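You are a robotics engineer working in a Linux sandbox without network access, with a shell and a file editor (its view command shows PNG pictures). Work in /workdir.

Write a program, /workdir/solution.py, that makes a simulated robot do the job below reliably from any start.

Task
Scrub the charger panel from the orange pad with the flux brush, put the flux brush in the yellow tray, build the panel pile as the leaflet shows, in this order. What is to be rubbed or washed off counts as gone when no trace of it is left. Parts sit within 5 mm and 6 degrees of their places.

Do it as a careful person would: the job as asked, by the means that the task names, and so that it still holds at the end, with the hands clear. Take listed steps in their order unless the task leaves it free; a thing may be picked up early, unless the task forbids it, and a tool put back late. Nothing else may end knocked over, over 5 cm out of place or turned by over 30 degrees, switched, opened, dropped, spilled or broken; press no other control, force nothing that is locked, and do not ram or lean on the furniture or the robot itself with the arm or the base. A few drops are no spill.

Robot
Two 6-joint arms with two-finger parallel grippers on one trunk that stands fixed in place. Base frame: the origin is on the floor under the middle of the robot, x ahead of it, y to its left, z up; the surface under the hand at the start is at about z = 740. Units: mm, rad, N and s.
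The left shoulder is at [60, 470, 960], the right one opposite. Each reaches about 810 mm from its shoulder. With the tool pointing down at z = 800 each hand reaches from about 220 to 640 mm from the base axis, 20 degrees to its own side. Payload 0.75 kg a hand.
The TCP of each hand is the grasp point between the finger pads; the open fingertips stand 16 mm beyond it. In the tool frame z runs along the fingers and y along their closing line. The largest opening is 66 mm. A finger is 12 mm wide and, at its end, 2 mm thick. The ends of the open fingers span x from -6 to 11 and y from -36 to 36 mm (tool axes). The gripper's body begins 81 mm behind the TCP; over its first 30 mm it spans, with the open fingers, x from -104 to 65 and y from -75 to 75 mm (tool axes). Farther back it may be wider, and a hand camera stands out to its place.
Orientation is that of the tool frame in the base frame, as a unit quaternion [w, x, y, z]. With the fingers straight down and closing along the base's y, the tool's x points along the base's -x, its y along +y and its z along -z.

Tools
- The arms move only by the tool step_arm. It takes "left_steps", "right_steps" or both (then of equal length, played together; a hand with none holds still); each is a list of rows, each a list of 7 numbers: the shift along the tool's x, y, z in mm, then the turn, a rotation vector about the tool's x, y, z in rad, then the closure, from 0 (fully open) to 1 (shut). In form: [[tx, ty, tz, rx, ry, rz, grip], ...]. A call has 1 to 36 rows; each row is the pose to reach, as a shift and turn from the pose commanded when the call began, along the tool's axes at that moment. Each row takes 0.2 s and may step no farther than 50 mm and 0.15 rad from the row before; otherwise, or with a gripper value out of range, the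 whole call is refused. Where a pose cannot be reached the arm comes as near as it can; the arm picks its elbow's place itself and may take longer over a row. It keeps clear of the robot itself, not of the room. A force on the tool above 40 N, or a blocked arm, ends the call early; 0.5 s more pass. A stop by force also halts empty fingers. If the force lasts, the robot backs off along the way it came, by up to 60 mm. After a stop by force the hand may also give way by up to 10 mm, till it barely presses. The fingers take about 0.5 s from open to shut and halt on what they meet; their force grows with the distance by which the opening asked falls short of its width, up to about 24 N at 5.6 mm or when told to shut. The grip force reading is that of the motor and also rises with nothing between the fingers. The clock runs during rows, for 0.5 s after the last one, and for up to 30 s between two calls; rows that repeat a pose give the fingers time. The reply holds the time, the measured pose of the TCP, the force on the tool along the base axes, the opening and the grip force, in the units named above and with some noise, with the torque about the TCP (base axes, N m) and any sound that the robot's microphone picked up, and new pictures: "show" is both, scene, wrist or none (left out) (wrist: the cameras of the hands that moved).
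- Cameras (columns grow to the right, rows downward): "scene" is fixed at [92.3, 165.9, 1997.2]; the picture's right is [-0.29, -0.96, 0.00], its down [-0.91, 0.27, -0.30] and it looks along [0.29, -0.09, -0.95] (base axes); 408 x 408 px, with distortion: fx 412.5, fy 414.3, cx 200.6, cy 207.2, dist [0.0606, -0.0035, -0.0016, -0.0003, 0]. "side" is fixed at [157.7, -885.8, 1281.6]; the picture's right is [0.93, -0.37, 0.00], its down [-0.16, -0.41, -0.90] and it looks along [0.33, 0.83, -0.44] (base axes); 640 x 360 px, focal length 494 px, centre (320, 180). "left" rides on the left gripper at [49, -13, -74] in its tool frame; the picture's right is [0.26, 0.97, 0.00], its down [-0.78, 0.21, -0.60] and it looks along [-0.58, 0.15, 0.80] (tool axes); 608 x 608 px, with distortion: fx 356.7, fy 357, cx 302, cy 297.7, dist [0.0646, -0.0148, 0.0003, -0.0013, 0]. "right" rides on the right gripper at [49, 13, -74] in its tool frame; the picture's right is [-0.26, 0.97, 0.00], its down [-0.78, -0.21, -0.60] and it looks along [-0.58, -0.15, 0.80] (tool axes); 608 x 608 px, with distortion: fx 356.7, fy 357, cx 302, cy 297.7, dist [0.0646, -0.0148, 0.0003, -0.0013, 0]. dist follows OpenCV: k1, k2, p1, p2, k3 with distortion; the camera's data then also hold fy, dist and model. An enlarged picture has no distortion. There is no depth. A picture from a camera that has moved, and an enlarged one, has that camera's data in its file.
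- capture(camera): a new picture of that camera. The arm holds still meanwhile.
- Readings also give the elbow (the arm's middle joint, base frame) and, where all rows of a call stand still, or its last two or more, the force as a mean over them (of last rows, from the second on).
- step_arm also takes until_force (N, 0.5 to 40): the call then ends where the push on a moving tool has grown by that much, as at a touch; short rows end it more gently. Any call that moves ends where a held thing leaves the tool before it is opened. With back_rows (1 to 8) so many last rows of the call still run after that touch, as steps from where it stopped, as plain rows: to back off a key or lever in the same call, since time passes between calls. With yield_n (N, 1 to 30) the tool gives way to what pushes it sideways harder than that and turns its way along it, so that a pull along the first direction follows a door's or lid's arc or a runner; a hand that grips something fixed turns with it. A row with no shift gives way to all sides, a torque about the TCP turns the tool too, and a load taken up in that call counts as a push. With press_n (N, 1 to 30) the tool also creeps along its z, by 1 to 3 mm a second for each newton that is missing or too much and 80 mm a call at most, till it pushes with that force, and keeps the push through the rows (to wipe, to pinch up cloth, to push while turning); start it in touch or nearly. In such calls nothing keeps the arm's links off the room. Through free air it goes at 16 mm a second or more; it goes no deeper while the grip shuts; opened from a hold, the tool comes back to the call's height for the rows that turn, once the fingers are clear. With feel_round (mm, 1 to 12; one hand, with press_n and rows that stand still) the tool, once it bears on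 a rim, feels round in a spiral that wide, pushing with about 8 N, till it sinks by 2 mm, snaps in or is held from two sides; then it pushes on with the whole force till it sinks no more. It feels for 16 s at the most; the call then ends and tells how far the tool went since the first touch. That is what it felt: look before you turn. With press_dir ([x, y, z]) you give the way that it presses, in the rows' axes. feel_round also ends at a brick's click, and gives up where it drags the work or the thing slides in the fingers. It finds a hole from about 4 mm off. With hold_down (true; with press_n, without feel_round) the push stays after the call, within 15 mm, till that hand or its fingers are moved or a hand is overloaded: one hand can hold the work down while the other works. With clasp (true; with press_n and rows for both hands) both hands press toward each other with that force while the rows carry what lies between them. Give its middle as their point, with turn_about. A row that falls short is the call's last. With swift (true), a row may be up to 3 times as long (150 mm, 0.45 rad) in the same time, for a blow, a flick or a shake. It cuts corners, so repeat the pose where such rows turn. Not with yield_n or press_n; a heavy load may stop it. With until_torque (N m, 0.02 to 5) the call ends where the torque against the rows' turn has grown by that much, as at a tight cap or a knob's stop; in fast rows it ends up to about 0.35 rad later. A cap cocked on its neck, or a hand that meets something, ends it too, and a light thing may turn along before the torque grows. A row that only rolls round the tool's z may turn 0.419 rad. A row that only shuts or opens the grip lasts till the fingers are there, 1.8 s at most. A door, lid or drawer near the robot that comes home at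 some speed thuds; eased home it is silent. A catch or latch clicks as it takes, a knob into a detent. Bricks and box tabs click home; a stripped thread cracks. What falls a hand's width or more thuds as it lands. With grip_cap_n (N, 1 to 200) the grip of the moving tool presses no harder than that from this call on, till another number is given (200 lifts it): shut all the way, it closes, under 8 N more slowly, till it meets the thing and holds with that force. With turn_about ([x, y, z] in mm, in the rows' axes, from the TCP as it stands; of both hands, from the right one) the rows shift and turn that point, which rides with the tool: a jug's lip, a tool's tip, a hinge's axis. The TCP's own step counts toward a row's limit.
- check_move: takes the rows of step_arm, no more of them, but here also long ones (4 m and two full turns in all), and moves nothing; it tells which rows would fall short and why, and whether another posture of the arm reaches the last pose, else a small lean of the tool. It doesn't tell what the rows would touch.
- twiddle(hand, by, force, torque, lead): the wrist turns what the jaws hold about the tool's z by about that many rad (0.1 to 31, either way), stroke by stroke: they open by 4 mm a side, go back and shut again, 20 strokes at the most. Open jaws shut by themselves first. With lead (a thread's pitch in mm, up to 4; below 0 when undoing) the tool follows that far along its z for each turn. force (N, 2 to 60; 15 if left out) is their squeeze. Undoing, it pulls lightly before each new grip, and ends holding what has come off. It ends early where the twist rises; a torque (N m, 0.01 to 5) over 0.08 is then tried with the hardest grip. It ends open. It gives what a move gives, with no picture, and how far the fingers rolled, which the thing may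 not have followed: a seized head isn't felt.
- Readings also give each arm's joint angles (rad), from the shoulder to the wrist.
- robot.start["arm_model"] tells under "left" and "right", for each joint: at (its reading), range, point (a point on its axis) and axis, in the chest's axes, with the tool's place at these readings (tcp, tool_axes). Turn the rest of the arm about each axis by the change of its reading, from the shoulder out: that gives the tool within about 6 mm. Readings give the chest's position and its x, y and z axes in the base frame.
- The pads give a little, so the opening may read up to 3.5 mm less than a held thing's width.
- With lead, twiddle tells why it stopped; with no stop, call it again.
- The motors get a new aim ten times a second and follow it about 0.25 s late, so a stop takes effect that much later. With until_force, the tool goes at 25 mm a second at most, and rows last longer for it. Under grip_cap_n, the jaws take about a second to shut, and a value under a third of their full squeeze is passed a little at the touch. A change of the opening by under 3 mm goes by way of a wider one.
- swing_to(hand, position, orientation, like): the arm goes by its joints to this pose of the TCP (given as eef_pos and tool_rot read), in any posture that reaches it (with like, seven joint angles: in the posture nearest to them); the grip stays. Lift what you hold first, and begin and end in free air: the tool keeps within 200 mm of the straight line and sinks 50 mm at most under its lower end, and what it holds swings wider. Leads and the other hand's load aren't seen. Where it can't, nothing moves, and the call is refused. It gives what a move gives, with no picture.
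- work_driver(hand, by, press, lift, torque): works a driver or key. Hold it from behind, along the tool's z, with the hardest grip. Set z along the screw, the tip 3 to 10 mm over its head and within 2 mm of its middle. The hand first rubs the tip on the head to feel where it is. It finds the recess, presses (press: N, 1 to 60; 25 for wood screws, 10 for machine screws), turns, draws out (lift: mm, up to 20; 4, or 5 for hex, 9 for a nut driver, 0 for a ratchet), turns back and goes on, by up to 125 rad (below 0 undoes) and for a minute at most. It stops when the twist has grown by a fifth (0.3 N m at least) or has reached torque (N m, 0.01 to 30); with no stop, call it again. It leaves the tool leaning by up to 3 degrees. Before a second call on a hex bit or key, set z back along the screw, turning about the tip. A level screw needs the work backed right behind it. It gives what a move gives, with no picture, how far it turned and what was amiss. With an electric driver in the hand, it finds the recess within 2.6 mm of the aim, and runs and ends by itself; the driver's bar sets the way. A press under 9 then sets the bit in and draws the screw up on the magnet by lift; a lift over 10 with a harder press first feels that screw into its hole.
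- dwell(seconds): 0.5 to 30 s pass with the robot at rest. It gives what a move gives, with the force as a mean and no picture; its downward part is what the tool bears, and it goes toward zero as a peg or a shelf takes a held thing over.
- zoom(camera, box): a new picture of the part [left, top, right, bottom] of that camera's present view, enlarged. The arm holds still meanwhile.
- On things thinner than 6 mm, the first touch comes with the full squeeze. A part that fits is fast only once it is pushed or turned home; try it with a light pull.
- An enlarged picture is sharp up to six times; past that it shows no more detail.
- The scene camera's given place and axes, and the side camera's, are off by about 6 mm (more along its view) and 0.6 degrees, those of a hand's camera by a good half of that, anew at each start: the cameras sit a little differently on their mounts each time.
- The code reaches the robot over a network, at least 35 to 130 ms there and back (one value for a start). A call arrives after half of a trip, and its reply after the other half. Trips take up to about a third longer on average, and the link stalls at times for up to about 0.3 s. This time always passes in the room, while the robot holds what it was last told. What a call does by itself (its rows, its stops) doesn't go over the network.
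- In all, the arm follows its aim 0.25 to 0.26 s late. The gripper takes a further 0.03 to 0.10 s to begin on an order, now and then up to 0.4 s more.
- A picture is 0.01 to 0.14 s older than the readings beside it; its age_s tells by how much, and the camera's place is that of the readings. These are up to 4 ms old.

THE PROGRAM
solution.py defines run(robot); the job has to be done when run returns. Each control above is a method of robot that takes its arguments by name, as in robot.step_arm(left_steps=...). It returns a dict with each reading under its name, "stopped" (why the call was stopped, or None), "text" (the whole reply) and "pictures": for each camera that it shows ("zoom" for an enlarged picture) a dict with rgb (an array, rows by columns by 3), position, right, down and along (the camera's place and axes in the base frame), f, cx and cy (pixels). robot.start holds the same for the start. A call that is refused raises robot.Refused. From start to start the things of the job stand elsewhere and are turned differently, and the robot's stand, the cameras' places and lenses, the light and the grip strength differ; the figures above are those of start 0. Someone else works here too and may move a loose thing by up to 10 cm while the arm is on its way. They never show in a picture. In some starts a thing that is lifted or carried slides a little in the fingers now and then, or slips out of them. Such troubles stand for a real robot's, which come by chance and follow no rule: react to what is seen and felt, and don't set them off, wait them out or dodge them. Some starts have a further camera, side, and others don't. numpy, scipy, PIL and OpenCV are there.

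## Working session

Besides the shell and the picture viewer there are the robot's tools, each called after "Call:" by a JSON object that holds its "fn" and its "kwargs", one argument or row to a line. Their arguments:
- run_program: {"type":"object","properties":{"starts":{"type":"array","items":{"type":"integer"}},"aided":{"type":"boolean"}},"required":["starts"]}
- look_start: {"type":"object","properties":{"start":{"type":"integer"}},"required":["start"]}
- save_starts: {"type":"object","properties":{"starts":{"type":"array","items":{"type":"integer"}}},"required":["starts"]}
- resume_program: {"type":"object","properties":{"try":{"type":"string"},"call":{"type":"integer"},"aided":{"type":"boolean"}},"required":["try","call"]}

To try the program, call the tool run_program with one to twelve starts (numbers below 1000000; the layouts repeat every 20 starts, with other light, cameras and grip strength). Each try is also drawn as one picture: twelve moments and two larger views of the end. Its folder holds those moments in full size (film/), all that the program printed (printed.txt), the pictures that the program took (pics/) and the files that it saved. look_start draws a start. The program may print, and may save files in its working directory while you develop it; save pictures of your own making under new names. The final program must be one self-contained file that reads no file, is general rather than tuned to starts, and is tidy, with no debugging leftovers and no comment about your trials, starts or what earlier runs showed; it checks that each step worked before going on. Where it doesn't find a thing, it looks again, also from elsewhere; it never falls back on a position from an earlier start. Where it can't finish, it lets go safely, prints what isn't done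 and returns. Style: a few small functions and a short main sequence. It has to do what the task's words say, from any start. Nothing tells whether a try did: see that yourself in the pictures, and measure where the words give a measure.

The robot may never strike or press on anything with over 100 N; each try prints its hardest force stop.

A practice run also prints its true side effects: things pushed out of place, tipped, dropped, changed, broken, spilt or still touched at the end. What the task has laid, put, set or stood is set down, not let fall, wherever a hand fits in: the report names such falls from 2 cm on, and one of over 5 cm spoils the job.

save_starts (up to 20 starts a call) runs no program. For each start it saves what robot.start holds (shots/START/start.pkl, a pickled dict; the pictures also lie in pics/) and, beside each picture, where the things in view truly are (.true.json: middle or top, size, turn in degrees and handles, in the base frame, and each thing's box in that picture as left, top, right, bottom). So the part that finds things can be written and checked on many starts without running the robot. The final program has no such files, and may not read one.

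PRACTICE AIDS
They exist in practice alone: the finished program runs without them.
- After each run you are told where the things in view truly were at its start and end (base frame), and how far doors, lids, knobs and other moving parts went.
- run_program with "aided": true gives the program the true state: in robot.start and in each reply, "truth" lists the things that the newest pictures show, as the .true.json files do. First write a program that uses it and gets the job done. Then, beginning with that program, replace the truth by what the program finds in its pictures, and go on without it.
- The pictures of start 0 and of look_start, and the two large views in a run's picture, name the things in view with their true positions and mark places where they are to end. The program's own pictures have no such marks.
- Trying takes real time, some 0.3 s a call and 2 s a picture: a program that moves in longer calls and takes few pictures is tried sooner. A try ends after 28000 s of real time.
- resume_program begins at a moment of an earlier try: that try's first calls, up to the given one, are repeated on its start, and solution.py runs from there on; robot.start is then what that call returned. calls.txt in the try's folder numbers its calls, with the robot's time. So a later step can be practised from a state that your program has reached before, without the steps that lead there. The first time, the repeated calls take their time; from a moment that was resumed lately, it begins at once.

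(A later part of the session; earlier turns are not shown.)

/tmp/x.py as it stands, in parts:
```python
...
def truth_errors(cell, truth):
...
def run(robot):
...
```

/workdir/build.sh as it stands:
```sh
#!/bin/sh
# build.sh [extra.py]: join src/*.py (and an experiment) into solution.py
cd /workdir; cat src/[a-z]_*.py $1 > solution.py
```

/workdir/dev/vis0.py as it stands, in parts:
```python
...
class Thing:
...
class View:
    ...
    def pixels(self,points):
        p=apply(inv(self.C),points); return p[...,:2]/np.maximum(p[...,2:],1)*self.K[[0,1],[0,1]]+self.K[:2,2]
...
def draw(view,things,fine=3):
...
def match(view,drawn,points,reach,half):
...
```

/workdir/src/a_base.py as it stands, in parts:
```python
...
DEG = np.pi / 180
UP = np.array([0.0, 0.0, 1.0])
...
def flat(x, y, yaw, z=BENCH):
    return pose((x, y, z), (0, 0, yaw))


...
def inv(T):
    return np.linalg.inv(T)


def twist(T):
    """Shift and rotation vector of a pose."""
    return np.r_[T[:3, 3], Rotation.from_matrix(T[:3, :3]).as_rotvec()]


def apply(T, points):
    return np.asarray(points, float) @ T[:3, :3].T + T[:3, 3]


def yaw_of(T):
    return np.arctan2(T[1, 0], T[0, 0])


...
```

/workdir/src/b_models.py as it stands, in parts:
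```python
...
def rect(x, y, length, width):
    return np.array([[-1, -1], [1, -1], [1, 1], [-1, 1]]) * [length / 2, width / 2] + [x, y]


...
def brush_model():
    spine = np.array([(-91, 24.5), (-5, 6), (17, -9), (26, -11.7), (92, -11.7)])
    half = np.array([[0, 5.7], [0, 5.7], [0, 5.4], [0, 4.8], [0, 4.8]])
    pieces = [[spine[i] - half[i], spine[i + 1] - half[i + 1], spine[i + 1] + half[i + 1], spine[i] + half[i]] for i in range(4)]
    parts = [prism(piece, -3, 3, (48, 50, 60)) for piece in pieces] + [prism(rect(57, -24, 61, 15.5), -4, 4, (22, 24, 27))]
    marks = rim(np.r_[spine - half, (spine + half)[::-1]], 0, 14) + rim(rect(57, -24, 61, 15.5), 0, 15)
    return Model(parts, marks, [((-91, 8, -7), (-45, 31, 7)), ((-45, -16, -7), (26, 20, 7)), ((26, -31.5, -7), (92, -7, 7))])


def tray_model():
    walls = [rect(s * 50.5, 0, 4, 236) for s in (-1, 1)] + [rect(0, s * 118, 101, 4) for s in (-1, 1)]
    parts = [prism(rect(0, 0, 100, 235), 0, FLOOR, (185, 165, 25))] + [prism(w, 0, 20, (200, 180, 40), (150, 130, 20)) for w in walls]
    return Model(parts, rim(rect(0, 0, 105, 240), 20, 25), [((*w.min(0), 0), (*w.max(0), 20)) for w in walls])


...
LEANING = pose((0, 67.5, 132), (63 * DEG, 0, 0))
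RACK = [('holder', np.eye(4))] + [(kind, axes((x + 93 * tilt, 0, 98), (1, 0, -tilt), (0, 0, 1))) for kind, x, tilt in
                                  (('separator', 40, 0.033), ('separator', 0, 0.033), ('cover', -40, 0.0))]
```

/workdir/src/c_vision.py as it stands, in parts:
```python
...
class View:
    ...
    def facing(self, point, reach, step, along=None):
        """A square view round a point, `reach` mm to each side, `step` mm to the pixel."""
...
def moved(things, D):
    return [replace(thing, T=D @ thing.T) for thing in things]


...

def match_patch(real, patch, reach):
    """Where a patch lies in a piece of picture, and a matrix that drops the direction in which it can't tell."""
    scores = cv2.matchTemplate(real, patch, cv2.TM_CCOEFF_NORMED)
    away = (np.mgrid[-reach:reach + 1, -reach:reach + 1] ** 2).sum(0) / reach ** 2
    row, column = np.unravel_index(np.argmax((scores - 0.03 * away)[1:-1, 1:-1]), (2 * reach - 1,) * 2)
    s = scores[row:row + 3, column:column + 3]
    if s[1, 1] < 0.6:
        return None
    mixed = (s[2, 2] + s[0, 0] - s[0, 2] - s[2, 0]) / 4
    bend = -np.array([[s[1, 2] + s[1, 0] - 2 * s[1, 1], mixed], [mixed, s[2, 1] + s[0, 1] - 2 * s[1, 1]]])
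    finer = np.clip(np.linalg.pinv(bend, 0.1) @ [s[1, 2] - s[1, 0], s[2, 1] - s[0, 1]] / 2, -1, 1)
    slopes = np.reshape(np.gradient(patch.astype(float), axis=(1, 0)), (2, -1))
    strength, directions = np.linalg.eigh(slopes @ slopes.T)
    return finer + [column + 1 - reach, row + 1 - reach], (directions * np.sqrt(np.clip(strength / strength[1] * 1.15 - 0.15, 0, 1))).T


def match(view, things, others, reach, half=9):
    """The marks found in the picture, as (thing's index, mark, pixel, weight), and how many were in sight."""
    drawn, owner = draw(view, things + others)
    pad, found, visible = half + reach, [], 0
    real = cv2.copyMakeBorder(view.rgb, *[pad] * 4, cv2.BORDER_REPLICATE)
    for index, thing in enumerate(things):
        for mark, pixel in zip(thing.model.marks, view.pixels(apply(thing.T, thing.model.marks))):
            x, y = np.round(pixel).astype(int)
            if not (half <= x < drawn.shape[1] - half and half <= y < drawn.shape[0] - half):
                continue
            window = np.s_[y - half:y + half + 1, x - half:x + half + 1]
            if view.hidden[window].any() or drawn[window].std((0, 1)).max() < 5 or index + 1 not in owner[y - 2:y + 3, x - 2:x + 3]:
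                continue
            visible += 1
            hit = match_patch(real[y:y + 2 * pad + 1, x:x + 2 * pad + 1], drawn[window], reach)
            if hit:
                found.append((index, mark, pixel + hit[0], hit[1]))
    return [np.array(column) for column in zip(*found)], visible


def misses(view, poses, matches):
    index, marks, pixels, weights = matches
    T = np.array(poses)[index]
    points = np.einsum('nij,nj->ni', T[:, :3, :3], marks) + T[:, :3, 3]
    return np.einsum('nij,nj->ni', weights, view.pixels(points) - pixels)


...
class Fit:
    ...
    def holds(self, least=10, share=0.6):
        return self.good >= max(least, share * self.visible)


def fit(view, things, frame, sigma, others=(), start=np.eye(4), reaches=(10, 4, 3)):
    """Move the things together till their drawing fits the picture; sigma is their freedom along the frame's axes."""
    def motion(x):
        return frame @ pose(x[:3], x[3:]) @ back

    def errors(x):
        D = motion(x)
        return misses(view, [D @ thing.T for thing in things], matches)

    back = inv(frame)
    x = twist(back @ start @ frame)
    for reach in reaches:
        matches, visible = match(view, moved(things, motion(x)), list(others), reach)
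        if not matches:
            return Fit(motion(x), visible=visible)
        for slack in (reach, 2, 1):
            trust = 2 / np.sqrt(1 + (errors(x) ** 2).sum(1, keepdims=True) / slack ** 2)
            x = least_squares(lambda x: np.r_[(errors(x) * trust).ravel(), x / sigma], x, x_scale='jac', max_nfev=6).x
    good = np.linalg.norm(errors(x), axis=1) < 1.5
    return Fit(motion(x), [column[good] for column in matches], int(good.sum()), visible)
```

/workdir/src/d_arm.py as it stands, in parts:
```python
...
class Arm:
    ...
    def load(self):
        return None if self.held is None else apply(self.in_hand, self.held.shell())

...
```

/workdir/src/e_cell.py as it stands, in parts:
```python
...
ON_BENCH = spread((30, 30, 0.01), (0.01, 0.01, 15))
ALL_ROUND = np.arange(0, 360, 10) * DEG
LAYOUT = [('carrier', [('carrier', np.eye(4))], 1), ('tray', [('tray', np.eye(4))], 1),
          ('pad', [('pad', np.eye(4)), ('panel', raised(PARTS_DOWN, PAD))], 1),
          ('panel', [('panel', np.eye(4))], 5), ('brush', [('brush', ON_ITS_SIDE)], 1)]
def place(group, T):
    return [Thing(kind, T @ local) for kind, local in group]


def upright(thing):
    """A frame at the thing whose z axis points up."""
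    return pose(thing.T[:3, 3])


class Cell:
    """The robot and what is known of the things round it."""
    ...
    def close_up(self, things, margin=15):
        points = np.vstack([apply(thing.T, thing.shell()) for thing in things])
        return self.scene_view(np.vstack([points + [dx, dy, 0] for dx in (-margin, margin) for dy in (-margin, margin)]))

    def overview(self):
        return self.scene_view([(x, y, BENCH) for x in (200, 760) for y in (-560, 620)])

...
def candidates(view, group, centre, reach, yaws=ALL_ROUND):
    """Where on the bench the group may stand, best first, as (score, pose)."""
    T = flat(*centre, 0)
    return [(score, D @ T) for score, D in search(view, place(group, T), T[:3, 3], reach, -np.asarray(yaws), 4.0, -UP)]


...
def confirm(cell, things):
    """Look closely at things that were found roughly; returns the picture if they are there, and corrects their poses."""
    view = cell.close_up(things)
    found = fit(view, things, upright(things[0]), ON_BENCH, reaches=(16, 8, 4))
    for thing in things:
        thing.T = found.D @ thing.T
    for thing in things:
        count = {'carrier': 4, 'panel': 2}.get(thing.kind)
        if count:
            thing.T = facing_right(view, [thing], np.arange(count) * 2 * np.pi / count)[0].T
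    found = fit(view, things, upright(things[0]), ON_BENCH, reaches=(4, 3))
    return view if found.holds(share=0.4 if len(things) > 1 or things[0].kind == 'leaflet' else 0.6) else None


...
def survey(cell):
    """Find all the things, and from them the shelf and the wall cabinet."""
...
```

```bash
cd /workdir; cat > dev/fake.py <<'EOF'
import pickle, sys, numpy as np, cv2, importlib.util, subprocess
subprocess.run('cd /workdir; cat src/[a-z]_*.py dev/debug.py > /tmp/sol_dev.py',shell=True)
sys.path.insert(0,'/tmp')
from sol_dev import *
import sol_dev as S
class Fake:
    class Refused(Exception): pass
    def __init__(s,n):
        d=pickle.load(open(f'/workdir/data/m{n}.pkl','rb')); s.d=d
        s.start=dict(d['start']); s.start.update(d['reply']); s.start['truth']=d['start']['truth']; s.n=0; s.shown=[]
    def zoom(s,camera,box):
        s.n+=1
        sc=s.start['pictures']['scene']; k=408/(box[2]-box[0])
        K=np.array([[sc['f']*k,0,(sc['cx']-box[0])*k],[0,sc['f']*k,(sc['cy']-box[1])*k],[0,0,1]])
        out=None
        for t in [s.d['full']]+([t for _,t in s.d['tiles']] if k>1.3 else []):
            Kt=np.array([[t['f'],0,t['cx']],[0,t['f'],t['cy']],[0,0,1]]); H=K@np.linalg.inv(Kt)
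            im=t['rgb']; r=t['f']/K[0,0]
            if r>1.2: im=cv2.GaussianBlur(im,(0,0),0.45*r)
            w=cv2.warpPerspective(im,H,(408,408),flags=cv2.INTER_CUBIC,borderMode=cv2.BORDER_REPLICATE)
            m=cv2.warpPerspective(np.ones((408,408),np.uint8),H,(408,408),flags=cv2.INTER_NEAREST)
            out=w if out is None else np.where(m[...,None]>0,w,out)
        s.shown.append(out)
        return dict(pictures=dict(zoom=dict(sc,rgb=out,f=K[0,0],fy=K[0,0],cx=K[0,2],cy=K[1,2],dist=[0]*5)))
def save(name,ims,cols=4,size=None):
    ims=[np.ascontiguousarray(i if i.ndim==3 else np.dstack([i]*3)).astype(np.uint8) for i in ims]
    size=size or max(i.shape[0] for i in ims)
    ims=[cv2.resize(i,(size,size),interpolation=cv2.INTER_AREA if i.shape[0]>size else cv2.INTER_LINEAR) for i in ims]
    while len(ims)%cols: ims.append(np.zeros_like(ims[0]))
    cv2.imwrite(name,np.vstack([np.hstack(ims[i:i+cols]) for i in range(0,len(ims),cols)])[...,::-1])
def overlay(view,things):
    drawn,owner=draw(view,things); im=view.rgb.copy()
    e=cv2.Canny(drawn,60,120)>0; im[e]=(im[e]*0.4+np.array([255,0,255])*0.6); return im
EOF
cat > /tmp/t.py <<'EOF'
import sys; sys.path.insert(0,'/workdir/dev')
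from fake import *
r=Fake(0); cell=Cell(r); ov=cell.overview()
t=time.time(); c=candidates(ov,LAYOUT[0][1],(480,0),560); print(time.time()-t)
for s,T in c[:5]: print(s,T[:3,3],yaw_of(T)/DEG)
small=ov.facing(np.array([480,0,740.]),700,4.0,-UP)
th=[Thing('carrier',flat(575,34,-89*DEG))]
v=cell.close_up(th)
save('/workdir/pics/a.png',[ov.rgb,small.rgb,v.rgb,draw(v,th)[0],ov.hidden*255,overlay(v,th)],3,408)
EOF
python3 /tmp/t.py
```

```text
1.2431433200836182
0.8950783014297485 [568.  36. 740.] -90.00000000000001
0.8093829154968262 [572.  36. 740.] 90.0
0.6740036606788635 [568.  36. 740.] 180.0
0.6662086248397827 [568.  36. 740.] 0.0
0.6184032559394836 [568.  28. 740.] -80.00000000000003
```

View /workdir/pics/a.png

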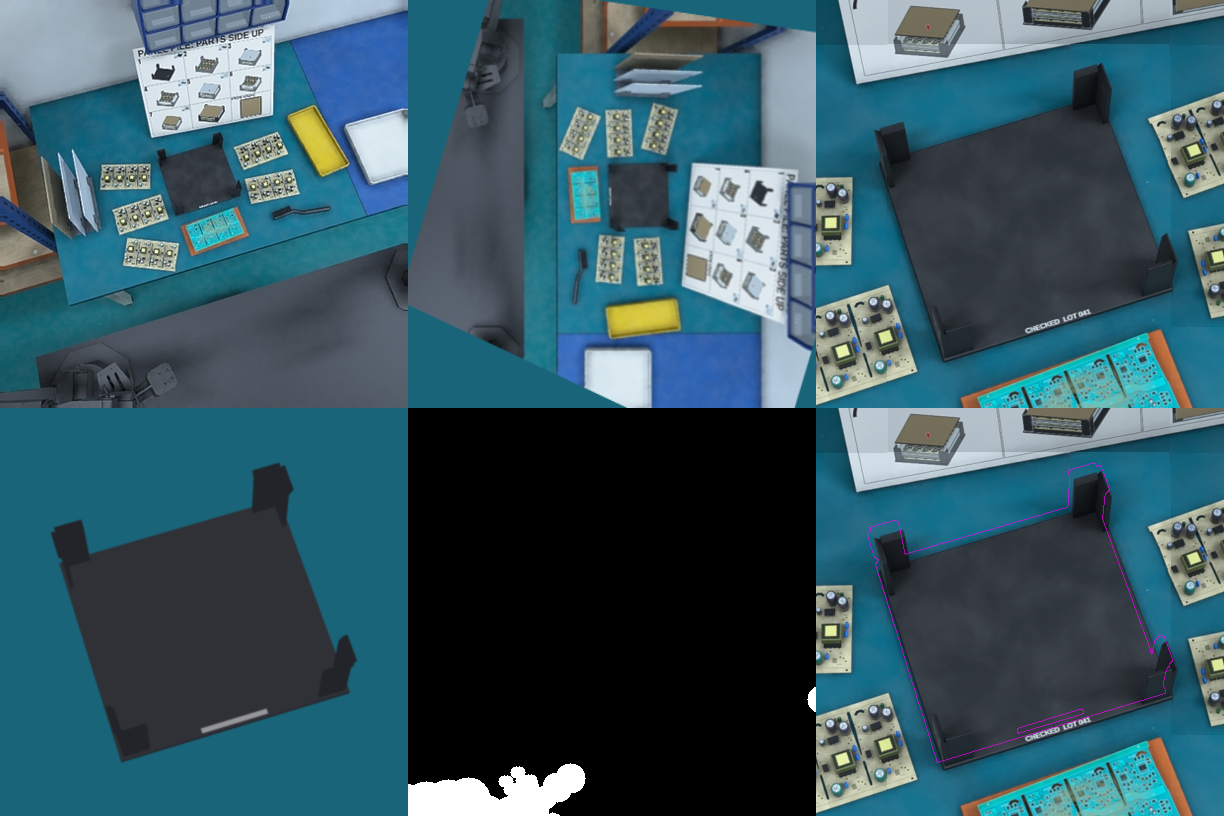

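```bash
cd /workdir; cat > /tmp/t.py <<'EOF'
import sys; sys.path.insert(0,'/workdir/dev')
from fake import *
r=Fake(0); cell=Cell(r)
th=[Thing('carrier',flat(568,36,-90*DEG))]
v=cell.close_up(th)
m,vis=match(v,th,[],10); print(vis,len(m[0]) if m else 0)
print(np.c_[misses(v,[th[0].T],m)][:10])
t=time.time(); f=fit(v,th,upright(th[0]),ON_BENCH,reaches=(16,8,4)); print(time.time()-t,twist(f.D),f.good,f.visible)
EOF
python3 /tmp/t.py
```

```text
46 46
[[ 7.18 -0.33]
 [ 0.   -4.71]
 [ 0.   -4.23]
 [ 0.   -3.88]
 [ 5.29 -2.7 ]
 [ 0.   -3.27]
 [ 0.   -2.8 ]
 [ 0.   -2.1 ]
 [ 4.44 -1.91]
 [ 0.   -1.17]]
0.18755006790161133 [ -0.63 -18.57  -0.02  -0.    -0.     0.03] 17 45
```

```bash
cd /workdir; cat > /tmp/t.py <<'EOF'
import sys; sys.path.insert(0,'/workdir/dev')
from fake import *
r=Fake(0); cell=Cell(r)
th=[Thing('carrier',flat(568,36,-90*DEG))]
v=cell.close_up(th)
f=fit(v,th,upright(th[0]),ON_BENCH,reaches=(16,8,4)); th=moved(th,f.D); print(th[0].T[:3,3],yaw_of(th[0].T)/DEG)
m,vis=match(v,th,[],6); print(vis,len(m[0]) if m else 0)
print(np.c_[m[1],misses(v,[th[0].T],m), m[2]-v.pixels(apply(th[0].T,m[1]))][::2])
save('/workdir/pics/a.png',[overlay(v,th)],1,816)
EOF
python3 /tmp/t.py
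```

```text
[566.26  31.73 740.  ] -88.55655636338108
45 45
[[-108.   -101.      2.     -0.97   -0.51   -1.16    0.33]
 [ -72.   -101.      2.      0.     -0.32    1.     -0.02]
 [ -36.   -101.      2.      0.8    -0.82    1.65    0.42]
 [   0.   -101.      2.      0.     -0.64   -3.99    2.02]
 [  36.   -101.      2.      0.47   -0.9     1.02    0.63]
 [  72.   -101.      2.      0.     -0.33    1.     -0.  ]
 [ 108.   -101.      2.     -2.1     1.79    3.03   -1.02]
 [ 108.    -64.27    2.     -1.68    0.83    1.09   -5.68]
 [ 108.    -27.55    2.      0.      2.78    2.16   -2.06]
 [ 108.      9.18    2.      0.      2.45    2.21   -1.07]
 [ 108.     45.91    2.      0.      2.33    2.1    -1.03]
 [ 108.     82.64    2.      0.      1.78    1.71   -0.98]
 [  72.    101.      2.      0.      2.57   -1.1    -2.33]
 [  36.    101.      2.      0.      2.31   -1.03   -2.09]
 [   0.    101.      2.      0.      2.24   -1.01   -2.02]
 [ -36.    101.      2.      0.      2.32   -1.03   -2.11]
 [ -72.    101.      2.     -2.47   -0.91    1.16   -2.56]
 [-108.    101.      2.     -0.43   -0.02   -0.56   -1.38]
 [-108.     64.27    2.      0.     -2.8    -2.54    1.21]
 [-108.     27.55    2.      0.     -3.16   -3.31    0.1 ]
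 [-108.     -9.18    2.      0.     -2.89   -3.06    0.02]
 [-108.    -45.91    2.      0.     -2.59   -2.37    1.08]
 [-108.    -82.64    2.      0.     -1.      0.71    4.94]]
```

View /workdir/pics/a.png

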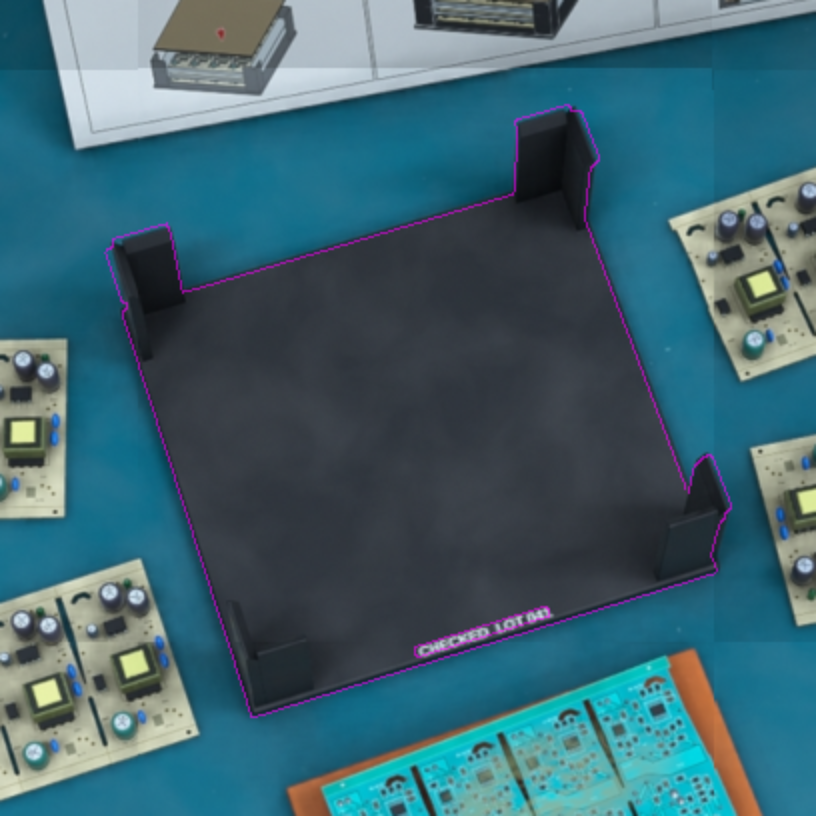

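```bash
cd /workdir; python3 - <<'EOF'
import re
p='src/c_vision.py'; s=open(p).read()
s=s.replace('''def match_patch(real, patch, reach):''','''def detail(rgb):
    """A picture's sharp changes of colour and brightness, without its soft shadows."""
    logs = np.log(np.float32(rgb) + 25)
    logs -= 0.5 * logs.mean(2, keepdims=True)
    return cv2.GaussianBlur(logs, (0, 0), 0.8) - cv2.GaussianBlur(logs, (0, 0), 3)


def match_patch(real, patch, reach):''')
s=s.replace('''    real = cv2.copyMakeBorder(view.rgb, *[pad] * 4, cv2.BORDER_REPLICATE)
''','''    real, drawn = cv2.copyMakeBorder(detail(view.rgb), *[pad] * 4, cv2.BORDER_CONSTANT), detail(drawn)
''')
s=s.replace("drawn[window].std((0, 1)).max() < 5","drawn[window].std() < 0.005")
s=s.replace("if s[1, 1] < 0.6:","if s[1, 1] < 0.45:")
open(p,'w').write(s)
EOF
cat > /tmp/t.py <<'EOF'
import sys; sys.path.insert(0,'/workdir/dev')
from fake import *
r=Fake(0); cell=Cell(r)
th=[Thing('carrier',flat(568,36,-90*DEG))]
v=cell.close_up(th)
f=fit(v,th,upright(th[0]),ON_BENCH,reaches=(16,8,4)); th=moved(th,f.D); print(th[0].T[:3,3],yaw_of(th[0].T)/DEG,f.good,f.visible)
m,vis=match(v,th,[],6); print(vis,len(m[0]) if m else 0)
print(np.c_[m[1],misses(v,[th[0].T],m)][::3])
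ims=[]
for n in range(4):
  r=Fake(n); cell=Cell(r); t=time.time()
  try: survey(cell)
  except Trouble as e: print(e)
  print(n,time.time()-t,r.n); truth_errors(cell,r.start['truth'])
  ims.append(overlay(cell.overview(),cell.things))
save('/workdir/pics/a.png',ims,2,600)
EOF
python3 /tmp/t.py
```

```text
[566.75  31.19 740.  ] -88.60455676689054 42 46
46 46
[[-108.   -101.      2.     -0.19   -0.7 ]
 [ -54.   -101.      2.      0.     -0.39]
 [   0.   -101.      2.      0.     -0.98]
 [  54.   -101.      2.      0.     -0.27]
 [ 108.   -101.      2.      1.8    -0.61]
 [ 108.    -45.91    2.      0.      1.32]
 [ 108.      9.18    2.      0.      1.38]
 [ 108.     64.27    2.      0.      1.11]
 [  90.    101.      2.      0.     -0.83]
 [  36.    101.      2.      0.      1.5 ]
 [ -18.    101.      2.      0.      1.38]
 [ -72.    101.      2.      0.39    1.22]
 [-108.     82.64    2.      0.     -1.3 ]
 [-108.     27.55    2.      0.     -1.51]
 [-108.    -27.55    2.      0.     -1.17]
 [-108.    -82.64    2.      0.     -0.85]]
no brush was found
0 17.10914635658264 26
carr [-8.2 -2.8] 0.4; tray [-7.9 -3.4] -179.8; pad [-7.6 -2.5] -179.3; pane [-6.6 -2.7] 0.4; pane [-7.8 -2.4] 0.4; pane [-8.  -2.4] -0.0; pane [-7.6 -2.3] 0.6; pane [-7.2 -3.4] 0.4; pane [-6.9 -3.7] 0.4
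no tray was found
1 8.921776056289673 19
carr [ 4.8 -8.1] -0.4
no brush was found
2 15.026298999786377 26
carr [-19.6   2.5] 0.7; pad [-18.1   0.3] -178.5; pane [-18.3   1.8] -0.4; pane [-20.2   0.3] 0.9; pane [-21.4   2.2] 0.2; pane [-16.3   1.7] 1.0; pane [-21.3   1.1] 0.4; pane [-16.7   3.6] 0.3
no brush was found
3 15.656864166259766 26
carr [15.8  3.9] -0.3; pad [16.3  3.3] -179.3; pane [15.8  3. ] 0.1; pane [15.3  3.3] -0.0; pane [15.9  3.2] -0.2; pane [16.1  4.3] 0.5; pane [16.4  1.8] 0.4; pane [15.6  4.3] -0.3
```

View /workdir/pics/a.png

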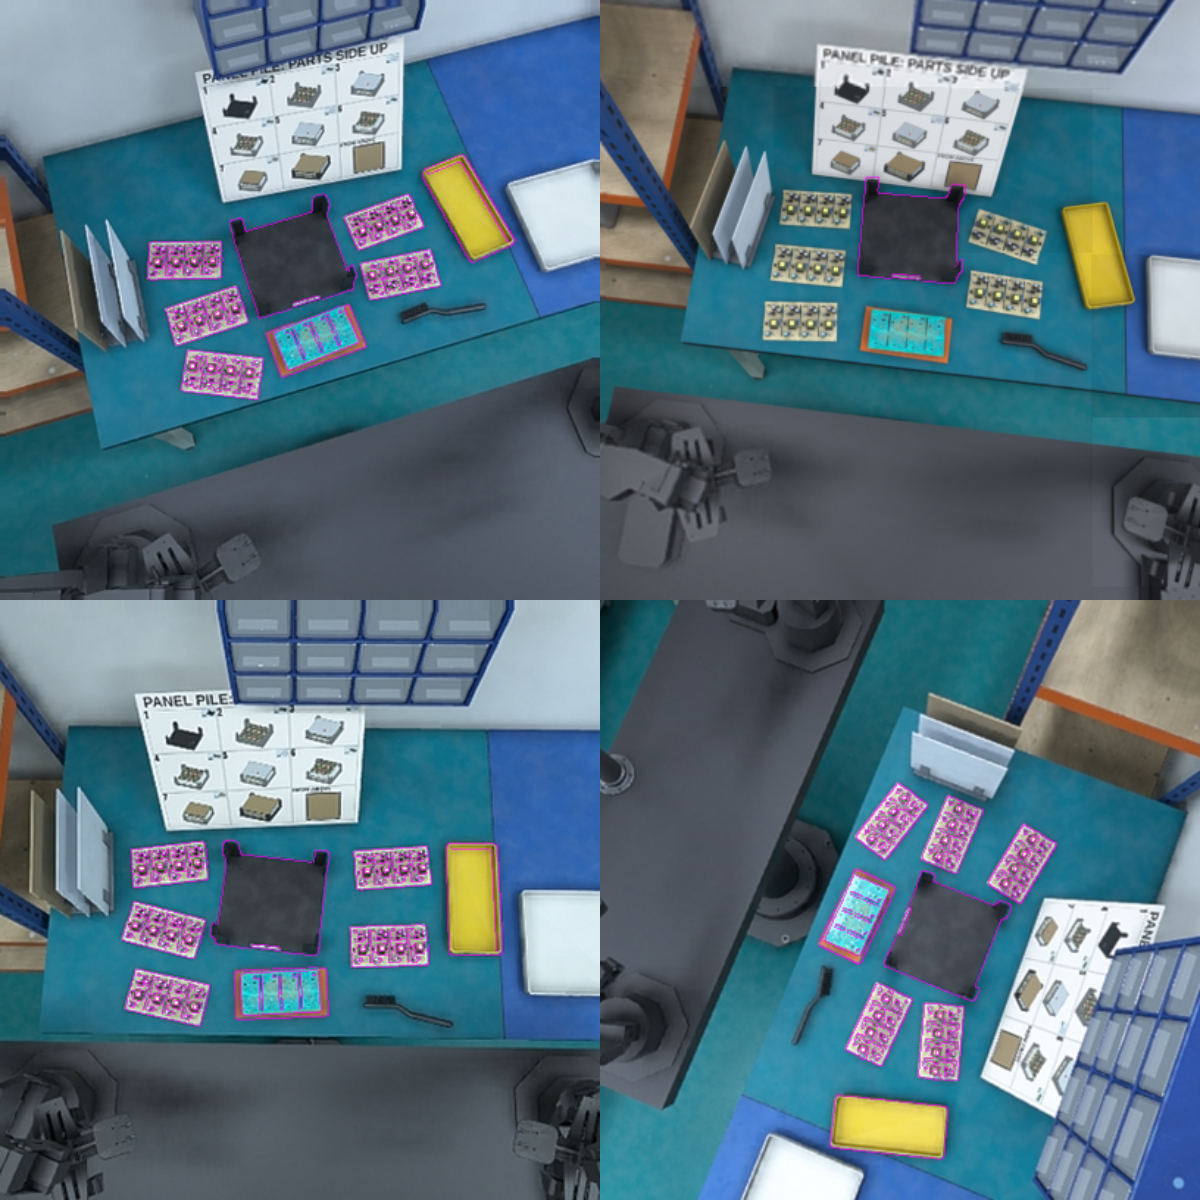

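```bash
cd /workdir; cat > /tmp/t.py <<'EOF'
import sys; sys.path.insert(0,'/workdir/dev')
from fake import *
ims=[]
for n in (1,3):
  r=Fake(n); cell=Cell(r); ov=cell.overview()
  for name,group,centre,reach,yaws in [('tray',LAYOUT[1][1],(480,0),560,ALL_ROUND),('brush',LAYOUT[4][1],(480,0),560,ALL_ROUND),('rack',RACK,(500,400),180,np.arange(-130,-49,5)*DEG),('leaflet',[('leaflet',LEANING)],(750,0),200,np.arange(-110,-69,5)*DEG)]:
    c=candidates(ov,group,centre,reach,yaws)
    print(name,[(round(s,2),T[:2,3].round(),round(yaw_of(T)/DEG)) for s,T in c[:4]])
    th=place(group,c[0][1]); v=cell.close_up(th)
    f=fit(v,th,upright(th[0]),ON_BENCH,reaches=(16,8,4)); print('   ',f.good,f.visible)
    ims.append(overlay(v,moved(th,f.D)))
save('/workdir/pics/a.png',ims,4,408)
EOF
python3 /tmp/t.py
```

```text
tray [(0.85, array([ 608., -384.]), 100), (0.85, array([ 608., -384.]), -80), (0.8, array([ 608., -384.]), 110), (0.8, array([ 608., -384.]), -70)]
    12 28
brush [(0.93, array([ 372., -268.]), 90), (0.57, array([ 364., -268.]), 80), (0.57, array([ 412., -156.]), -90), (0.57, array([ 380., -268.]), 100)]
    14 40
rack [(0.82, array([596., 424.]), -100), (0.73, array([596., 420.]), -95), (0.7, array([600., 424.]), -105), (0.63, array([612., 412.]), -90)]
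    90 96
leaflet [(0.52, array([738.,  72.]), -90), (0.52, array([726.,  64.]), -85), (0.45, array([730.,  80.]), -95), (0.42, array([714.,  52.]), -80)]
    15 34
tray [(0.82, array([ 636., -476.]), 110), (0.82, array([ 636., -476.]), -70), (0.78, array([ 636., -476.]), 100), (0.78, array([ 636., -476.]), -80)]
    21 26
brush [(0.85, array([ 384., -300.]), 100), (0.73, array([ 388., -300.]), 110), (0.59, array([ 372., -408.]), 100), (0.58, array([ 404., -300.]), 120)]
    15 40
rack [(0.77, array([480., 316.]), -90), (0.74, array([476., 320.]), -85), (0.74, array([480., 320.]), -95), (0.69, array([472., 320.]), -80)]
    52 77
leaflet [(0.52, array([758., -96.]), -95), (0.5, array([ 774., -104.]), -90), (0.47, array([ 770., -116.]), -85), (0.45, array([754., -84.]), -100)]
    12 34
```

View /workdir/pics/a.png

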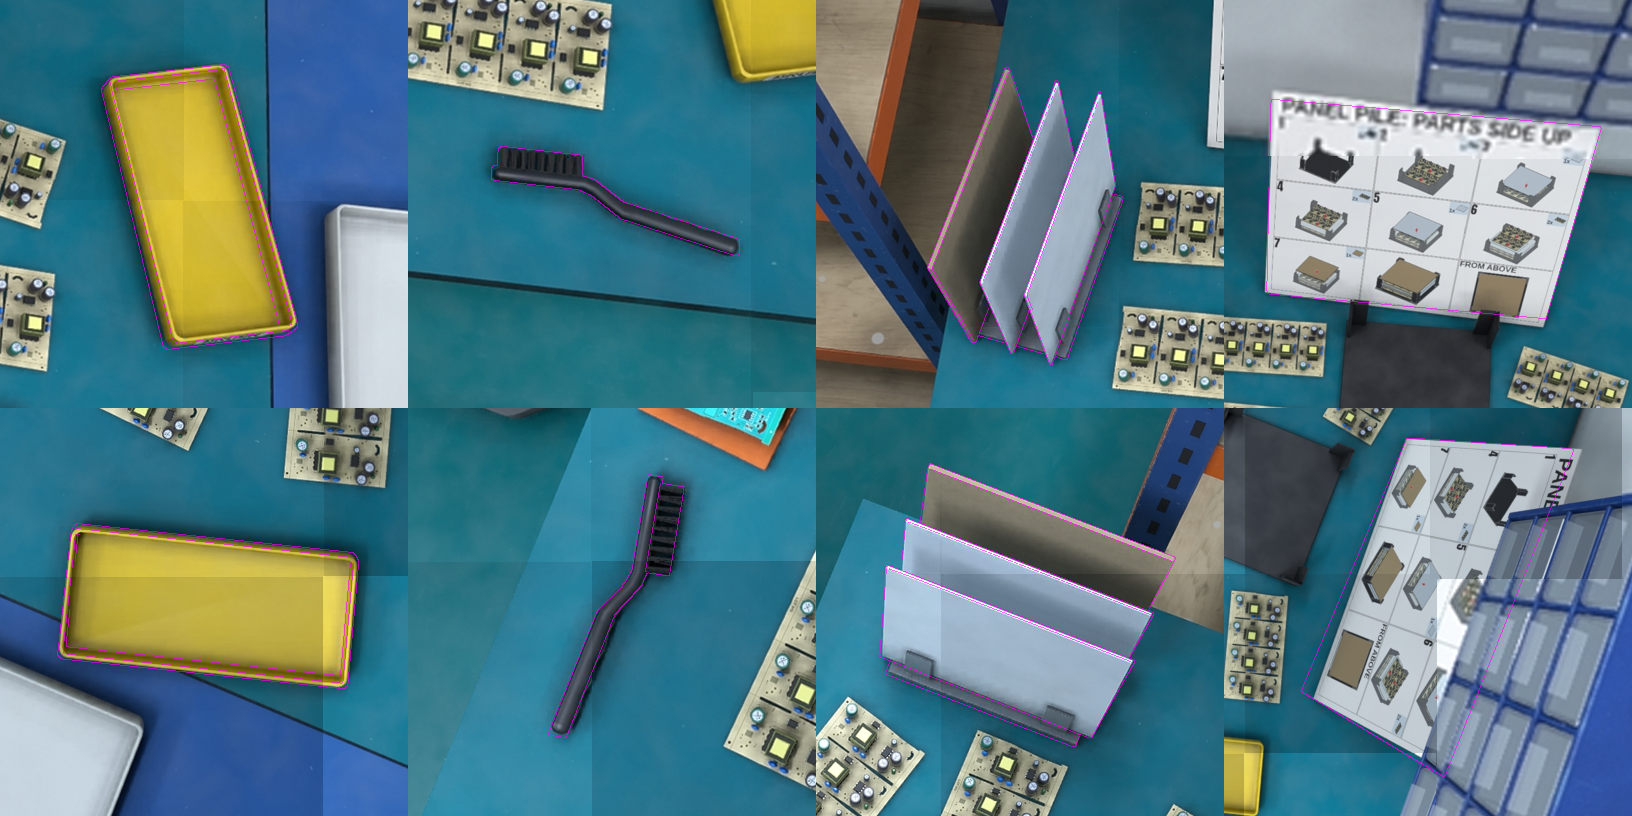

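```bash
cd /workdir; python3 - <<'EOF'
p='src/c_vision.py'; s=open(p).read()
s=s.replace("good = np.linalg.norm(errors(x), axis=1) < 1.5","good = np.linalg.norm(errors(x), axis=1) < 2.8")
open(p,'w').write(s)
p='src/e_cell.py'; s=open(p).read()
s=s.replace("return view if found.holds(share=0.4 if len(things) > 1 or things[0].kind == 'leaflet' else 0.6) else None","print(things[0].kind, found.good, found.visible)\n    return view if found.holds(6, 0.2 if things[0].kind == 'leaflet' else 0.5) else None")
open(p,'w').write(s)
p='src/b_models.py'; s=open(p).read()
s=s.replace("half = np.array([[0, 5.7], [0, 5.7], [0, 5.4], [0, 4.8], [0, 4.8]])","half = np.array([[0, 6.2], [0, 6.2], [0, 6], [0, 5], [0, 5]])")
s=s.replace("rect(s * 50.5, 0, 4, 236) for s in (-1, 1)] + [rect(0, s * 118, 101, 4)","rect(s * 50, 0, 4, 236) for s in (-1, 1)] + [rect(0, s * 117.5, 101, 4)")
open(p,'w').write(s)
EOF
cat > /tmp/t.py <<'EOF'
import sys; sys.path.insert(0,'/workdir/dev')
from fake import *
for n in range(4):
  r=Fake(n); cell=Cell(r); t=time.time()
  try: survey(cell)
  except Trouble as e: print(e)
  print(n,time.time()-t,r.n); truth_errors(cell,r.start['truth'])
EOF
python3 /tmp/t.py | tr '\n' '|' | sed 's/|\([0-9]\) /\n\1 /g'; cat dev/debug.py dev/x1.py > /tmp/x.py; ./build.sh /tmp/x.py
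```

```text
carrier 45 46|tray 25 28|pad 47 55|panel 38 38|panel 38 38|panel 38 38|panel 38 38|panel 38 38|brush 14 40|brush 8 40|brush 3 40|brush 8 40|brush 7 40|brush 14 40|brush 8 40|brush 3 40|brush 8 40|brush 7 40|brush 14 40|brush 8 40|brush 3 40|brush 8 40|brush 7 40|no brush was found
0 19.6523756980896 26|carr [-8.2 -2.8] 0.4; tray [-7.4 -3.4] -179.8; pad [-7.6 -2.5] -179.3; pane [-6.6 -2.7] 0.4; pane [-7.8 -2.4] 0.4; pane [-8.  -2.4] -0.0; pane [-7.6 -2.3] 0.6; pane [-7.2 -3.4] 0.4; pane [-6.9 -3.7] 0.4|carrier 46 46|tray 23 27|pad 43 62|panel 38 38|panel 38 38|panel 38 38|panel 38 38|panel 38 38|brush 14 40|brush 9 40|brush 12 40|brush 5 40|brush 5 40|brush 14 40|brush 9 40|brush 12 40|brush 5 40|brush 5 40|brush 14 40|brush 9 40|brush 12 40|brush 5 40|brush 5 40|no brush was found
1 18.064288854599 26|carr [ 4.8 -8.1] -0.4; tray [ 4.5 -7.4] 179.8; pad [ 6.1 -7.6] -179.4; pane [ 6.1 -8.9] 178.7; pane [ 5.7 -9.6] -0.0; pane [ 5.8 -7.6] -0.2; pane [ 5.4 -9.6] -0.3; pane [  6.4 -10. ] -0.4; pane [ 5.  -7.6] 0.5|carrier 44 46|tray 25 27|pad 48 58|panel 38 38|panel 37 38|panel 38 38|panel 37 38|panel 38 38|brush 15 40|brush 8 40|brush 5 40|brush 3 40|brush 7 40|brush 15 40|brush 8 40|brush 5 40|brush 3 40|brush 7 40|brush 15 40|brush 8 40|brush 5 40|brush 3 40|brush 7 40|no brush was found
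2 18.417184352874756 26|carr [-19.6   2.5] 0.7; pad [-18.1   0.3] -178.5; pane [-18.3   1.8] -0.4; pane [-20.2   0.3] 0.9; pane [-21.4   2.2] 0.2; pane [-16.3   1.7] 1.0; pane [-21.3   1.1] 0.4; pane [-16.7   3.6] 0.3|carrier 41 46|tray 27 27|pad 55 61|panel 38 38|panel 38 38|panel 38 38|panel 38 38|panel 38 38|brush 18 40|brush 0 40|brush 7 40|brush 2 40|brush 10 40|brush 18 40|brush 0 40|brush 7 40|brush 2 40|brush 10 40|brush 18 40|brush 0 40|brush 7 40|brush 2 40|brush 10 40|no brush was found
3 19.289101600646973 26|carr [15.8  3.9] -0.3; pad [16.3  3.3] -179.3; pane [15.8  3. ] 0.1; pane [15.3  3.3] -0.0; pane [15.9  3.2] -0.2; pane [16.1  4.3] 0.5; pane [16.4  1.8] 0.4; pane [15.6  4.3] -0.3|
```

```bash
cd /workdir; cat > /tmp/t.py <<'EOF'
import sys; sys.path.insert(0,'/workdir/dev')
from fake import *
def rectify(v,T,x0,x1,y0,y1,z,k):
    xs,ys=np.meshgrid(np.arange(x0,x1,1/k),np.arange(y1,y0,-1/k))
    p=v.pixels(apply(T,np.dstack([xs,ys,0*xs+z]))).astype(np.float32)
    return cv2.remap(v.rgb,p,None,cv2.INTER_CUBIC)
rows=[]
for n in (0,2):
  r=Fake(n); cell=Cell(r); ov=cell.overview()
  g=LAYOUT[4][1]; th=place(g,candidates(ov,g,(350,-200),200)[0][1]); v=cell.close_up(th)
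  th=moved(th,fit(v,th,upright(th[0]),ON_BENCH,reaches=(16,8,4)).D)
  a=rectify(v,th[0].T,-100,100,-40,40,0,4); b=rectify(replace(v,rgb=draw(v,th)[0]),th[0].T,-100,100,-40,40,0,4)
  rows.append(np.hstack([np.clip(a*1.6,0,255),np.clip(b*1.6,0,255)]))
for n in (0,2):
  r=Fake(n); cell=Cell(r); ov=cell.overview()
  g=LAYOUT[2][1]; th=place(g,candidates(ov,g,(350,0),200)[0][1]); v=confirm(cell,th)
  a=rectify(v,th[1].T,-100,100,-55,55,0,4); b=rectify(replace(v,rgb=draw(v,th)[0]),th[1].T,-100,100,-55,55,0,4)
  rows.append(np.hstack([a,b]))
cv2.imwrite('/workdir/pics/a.png',np.vstack(rows)[...,::-1].astype(np.uint8))
EOF
python3 /tmp/t.py
```

```text
pad 49 58
pad 46 57
```

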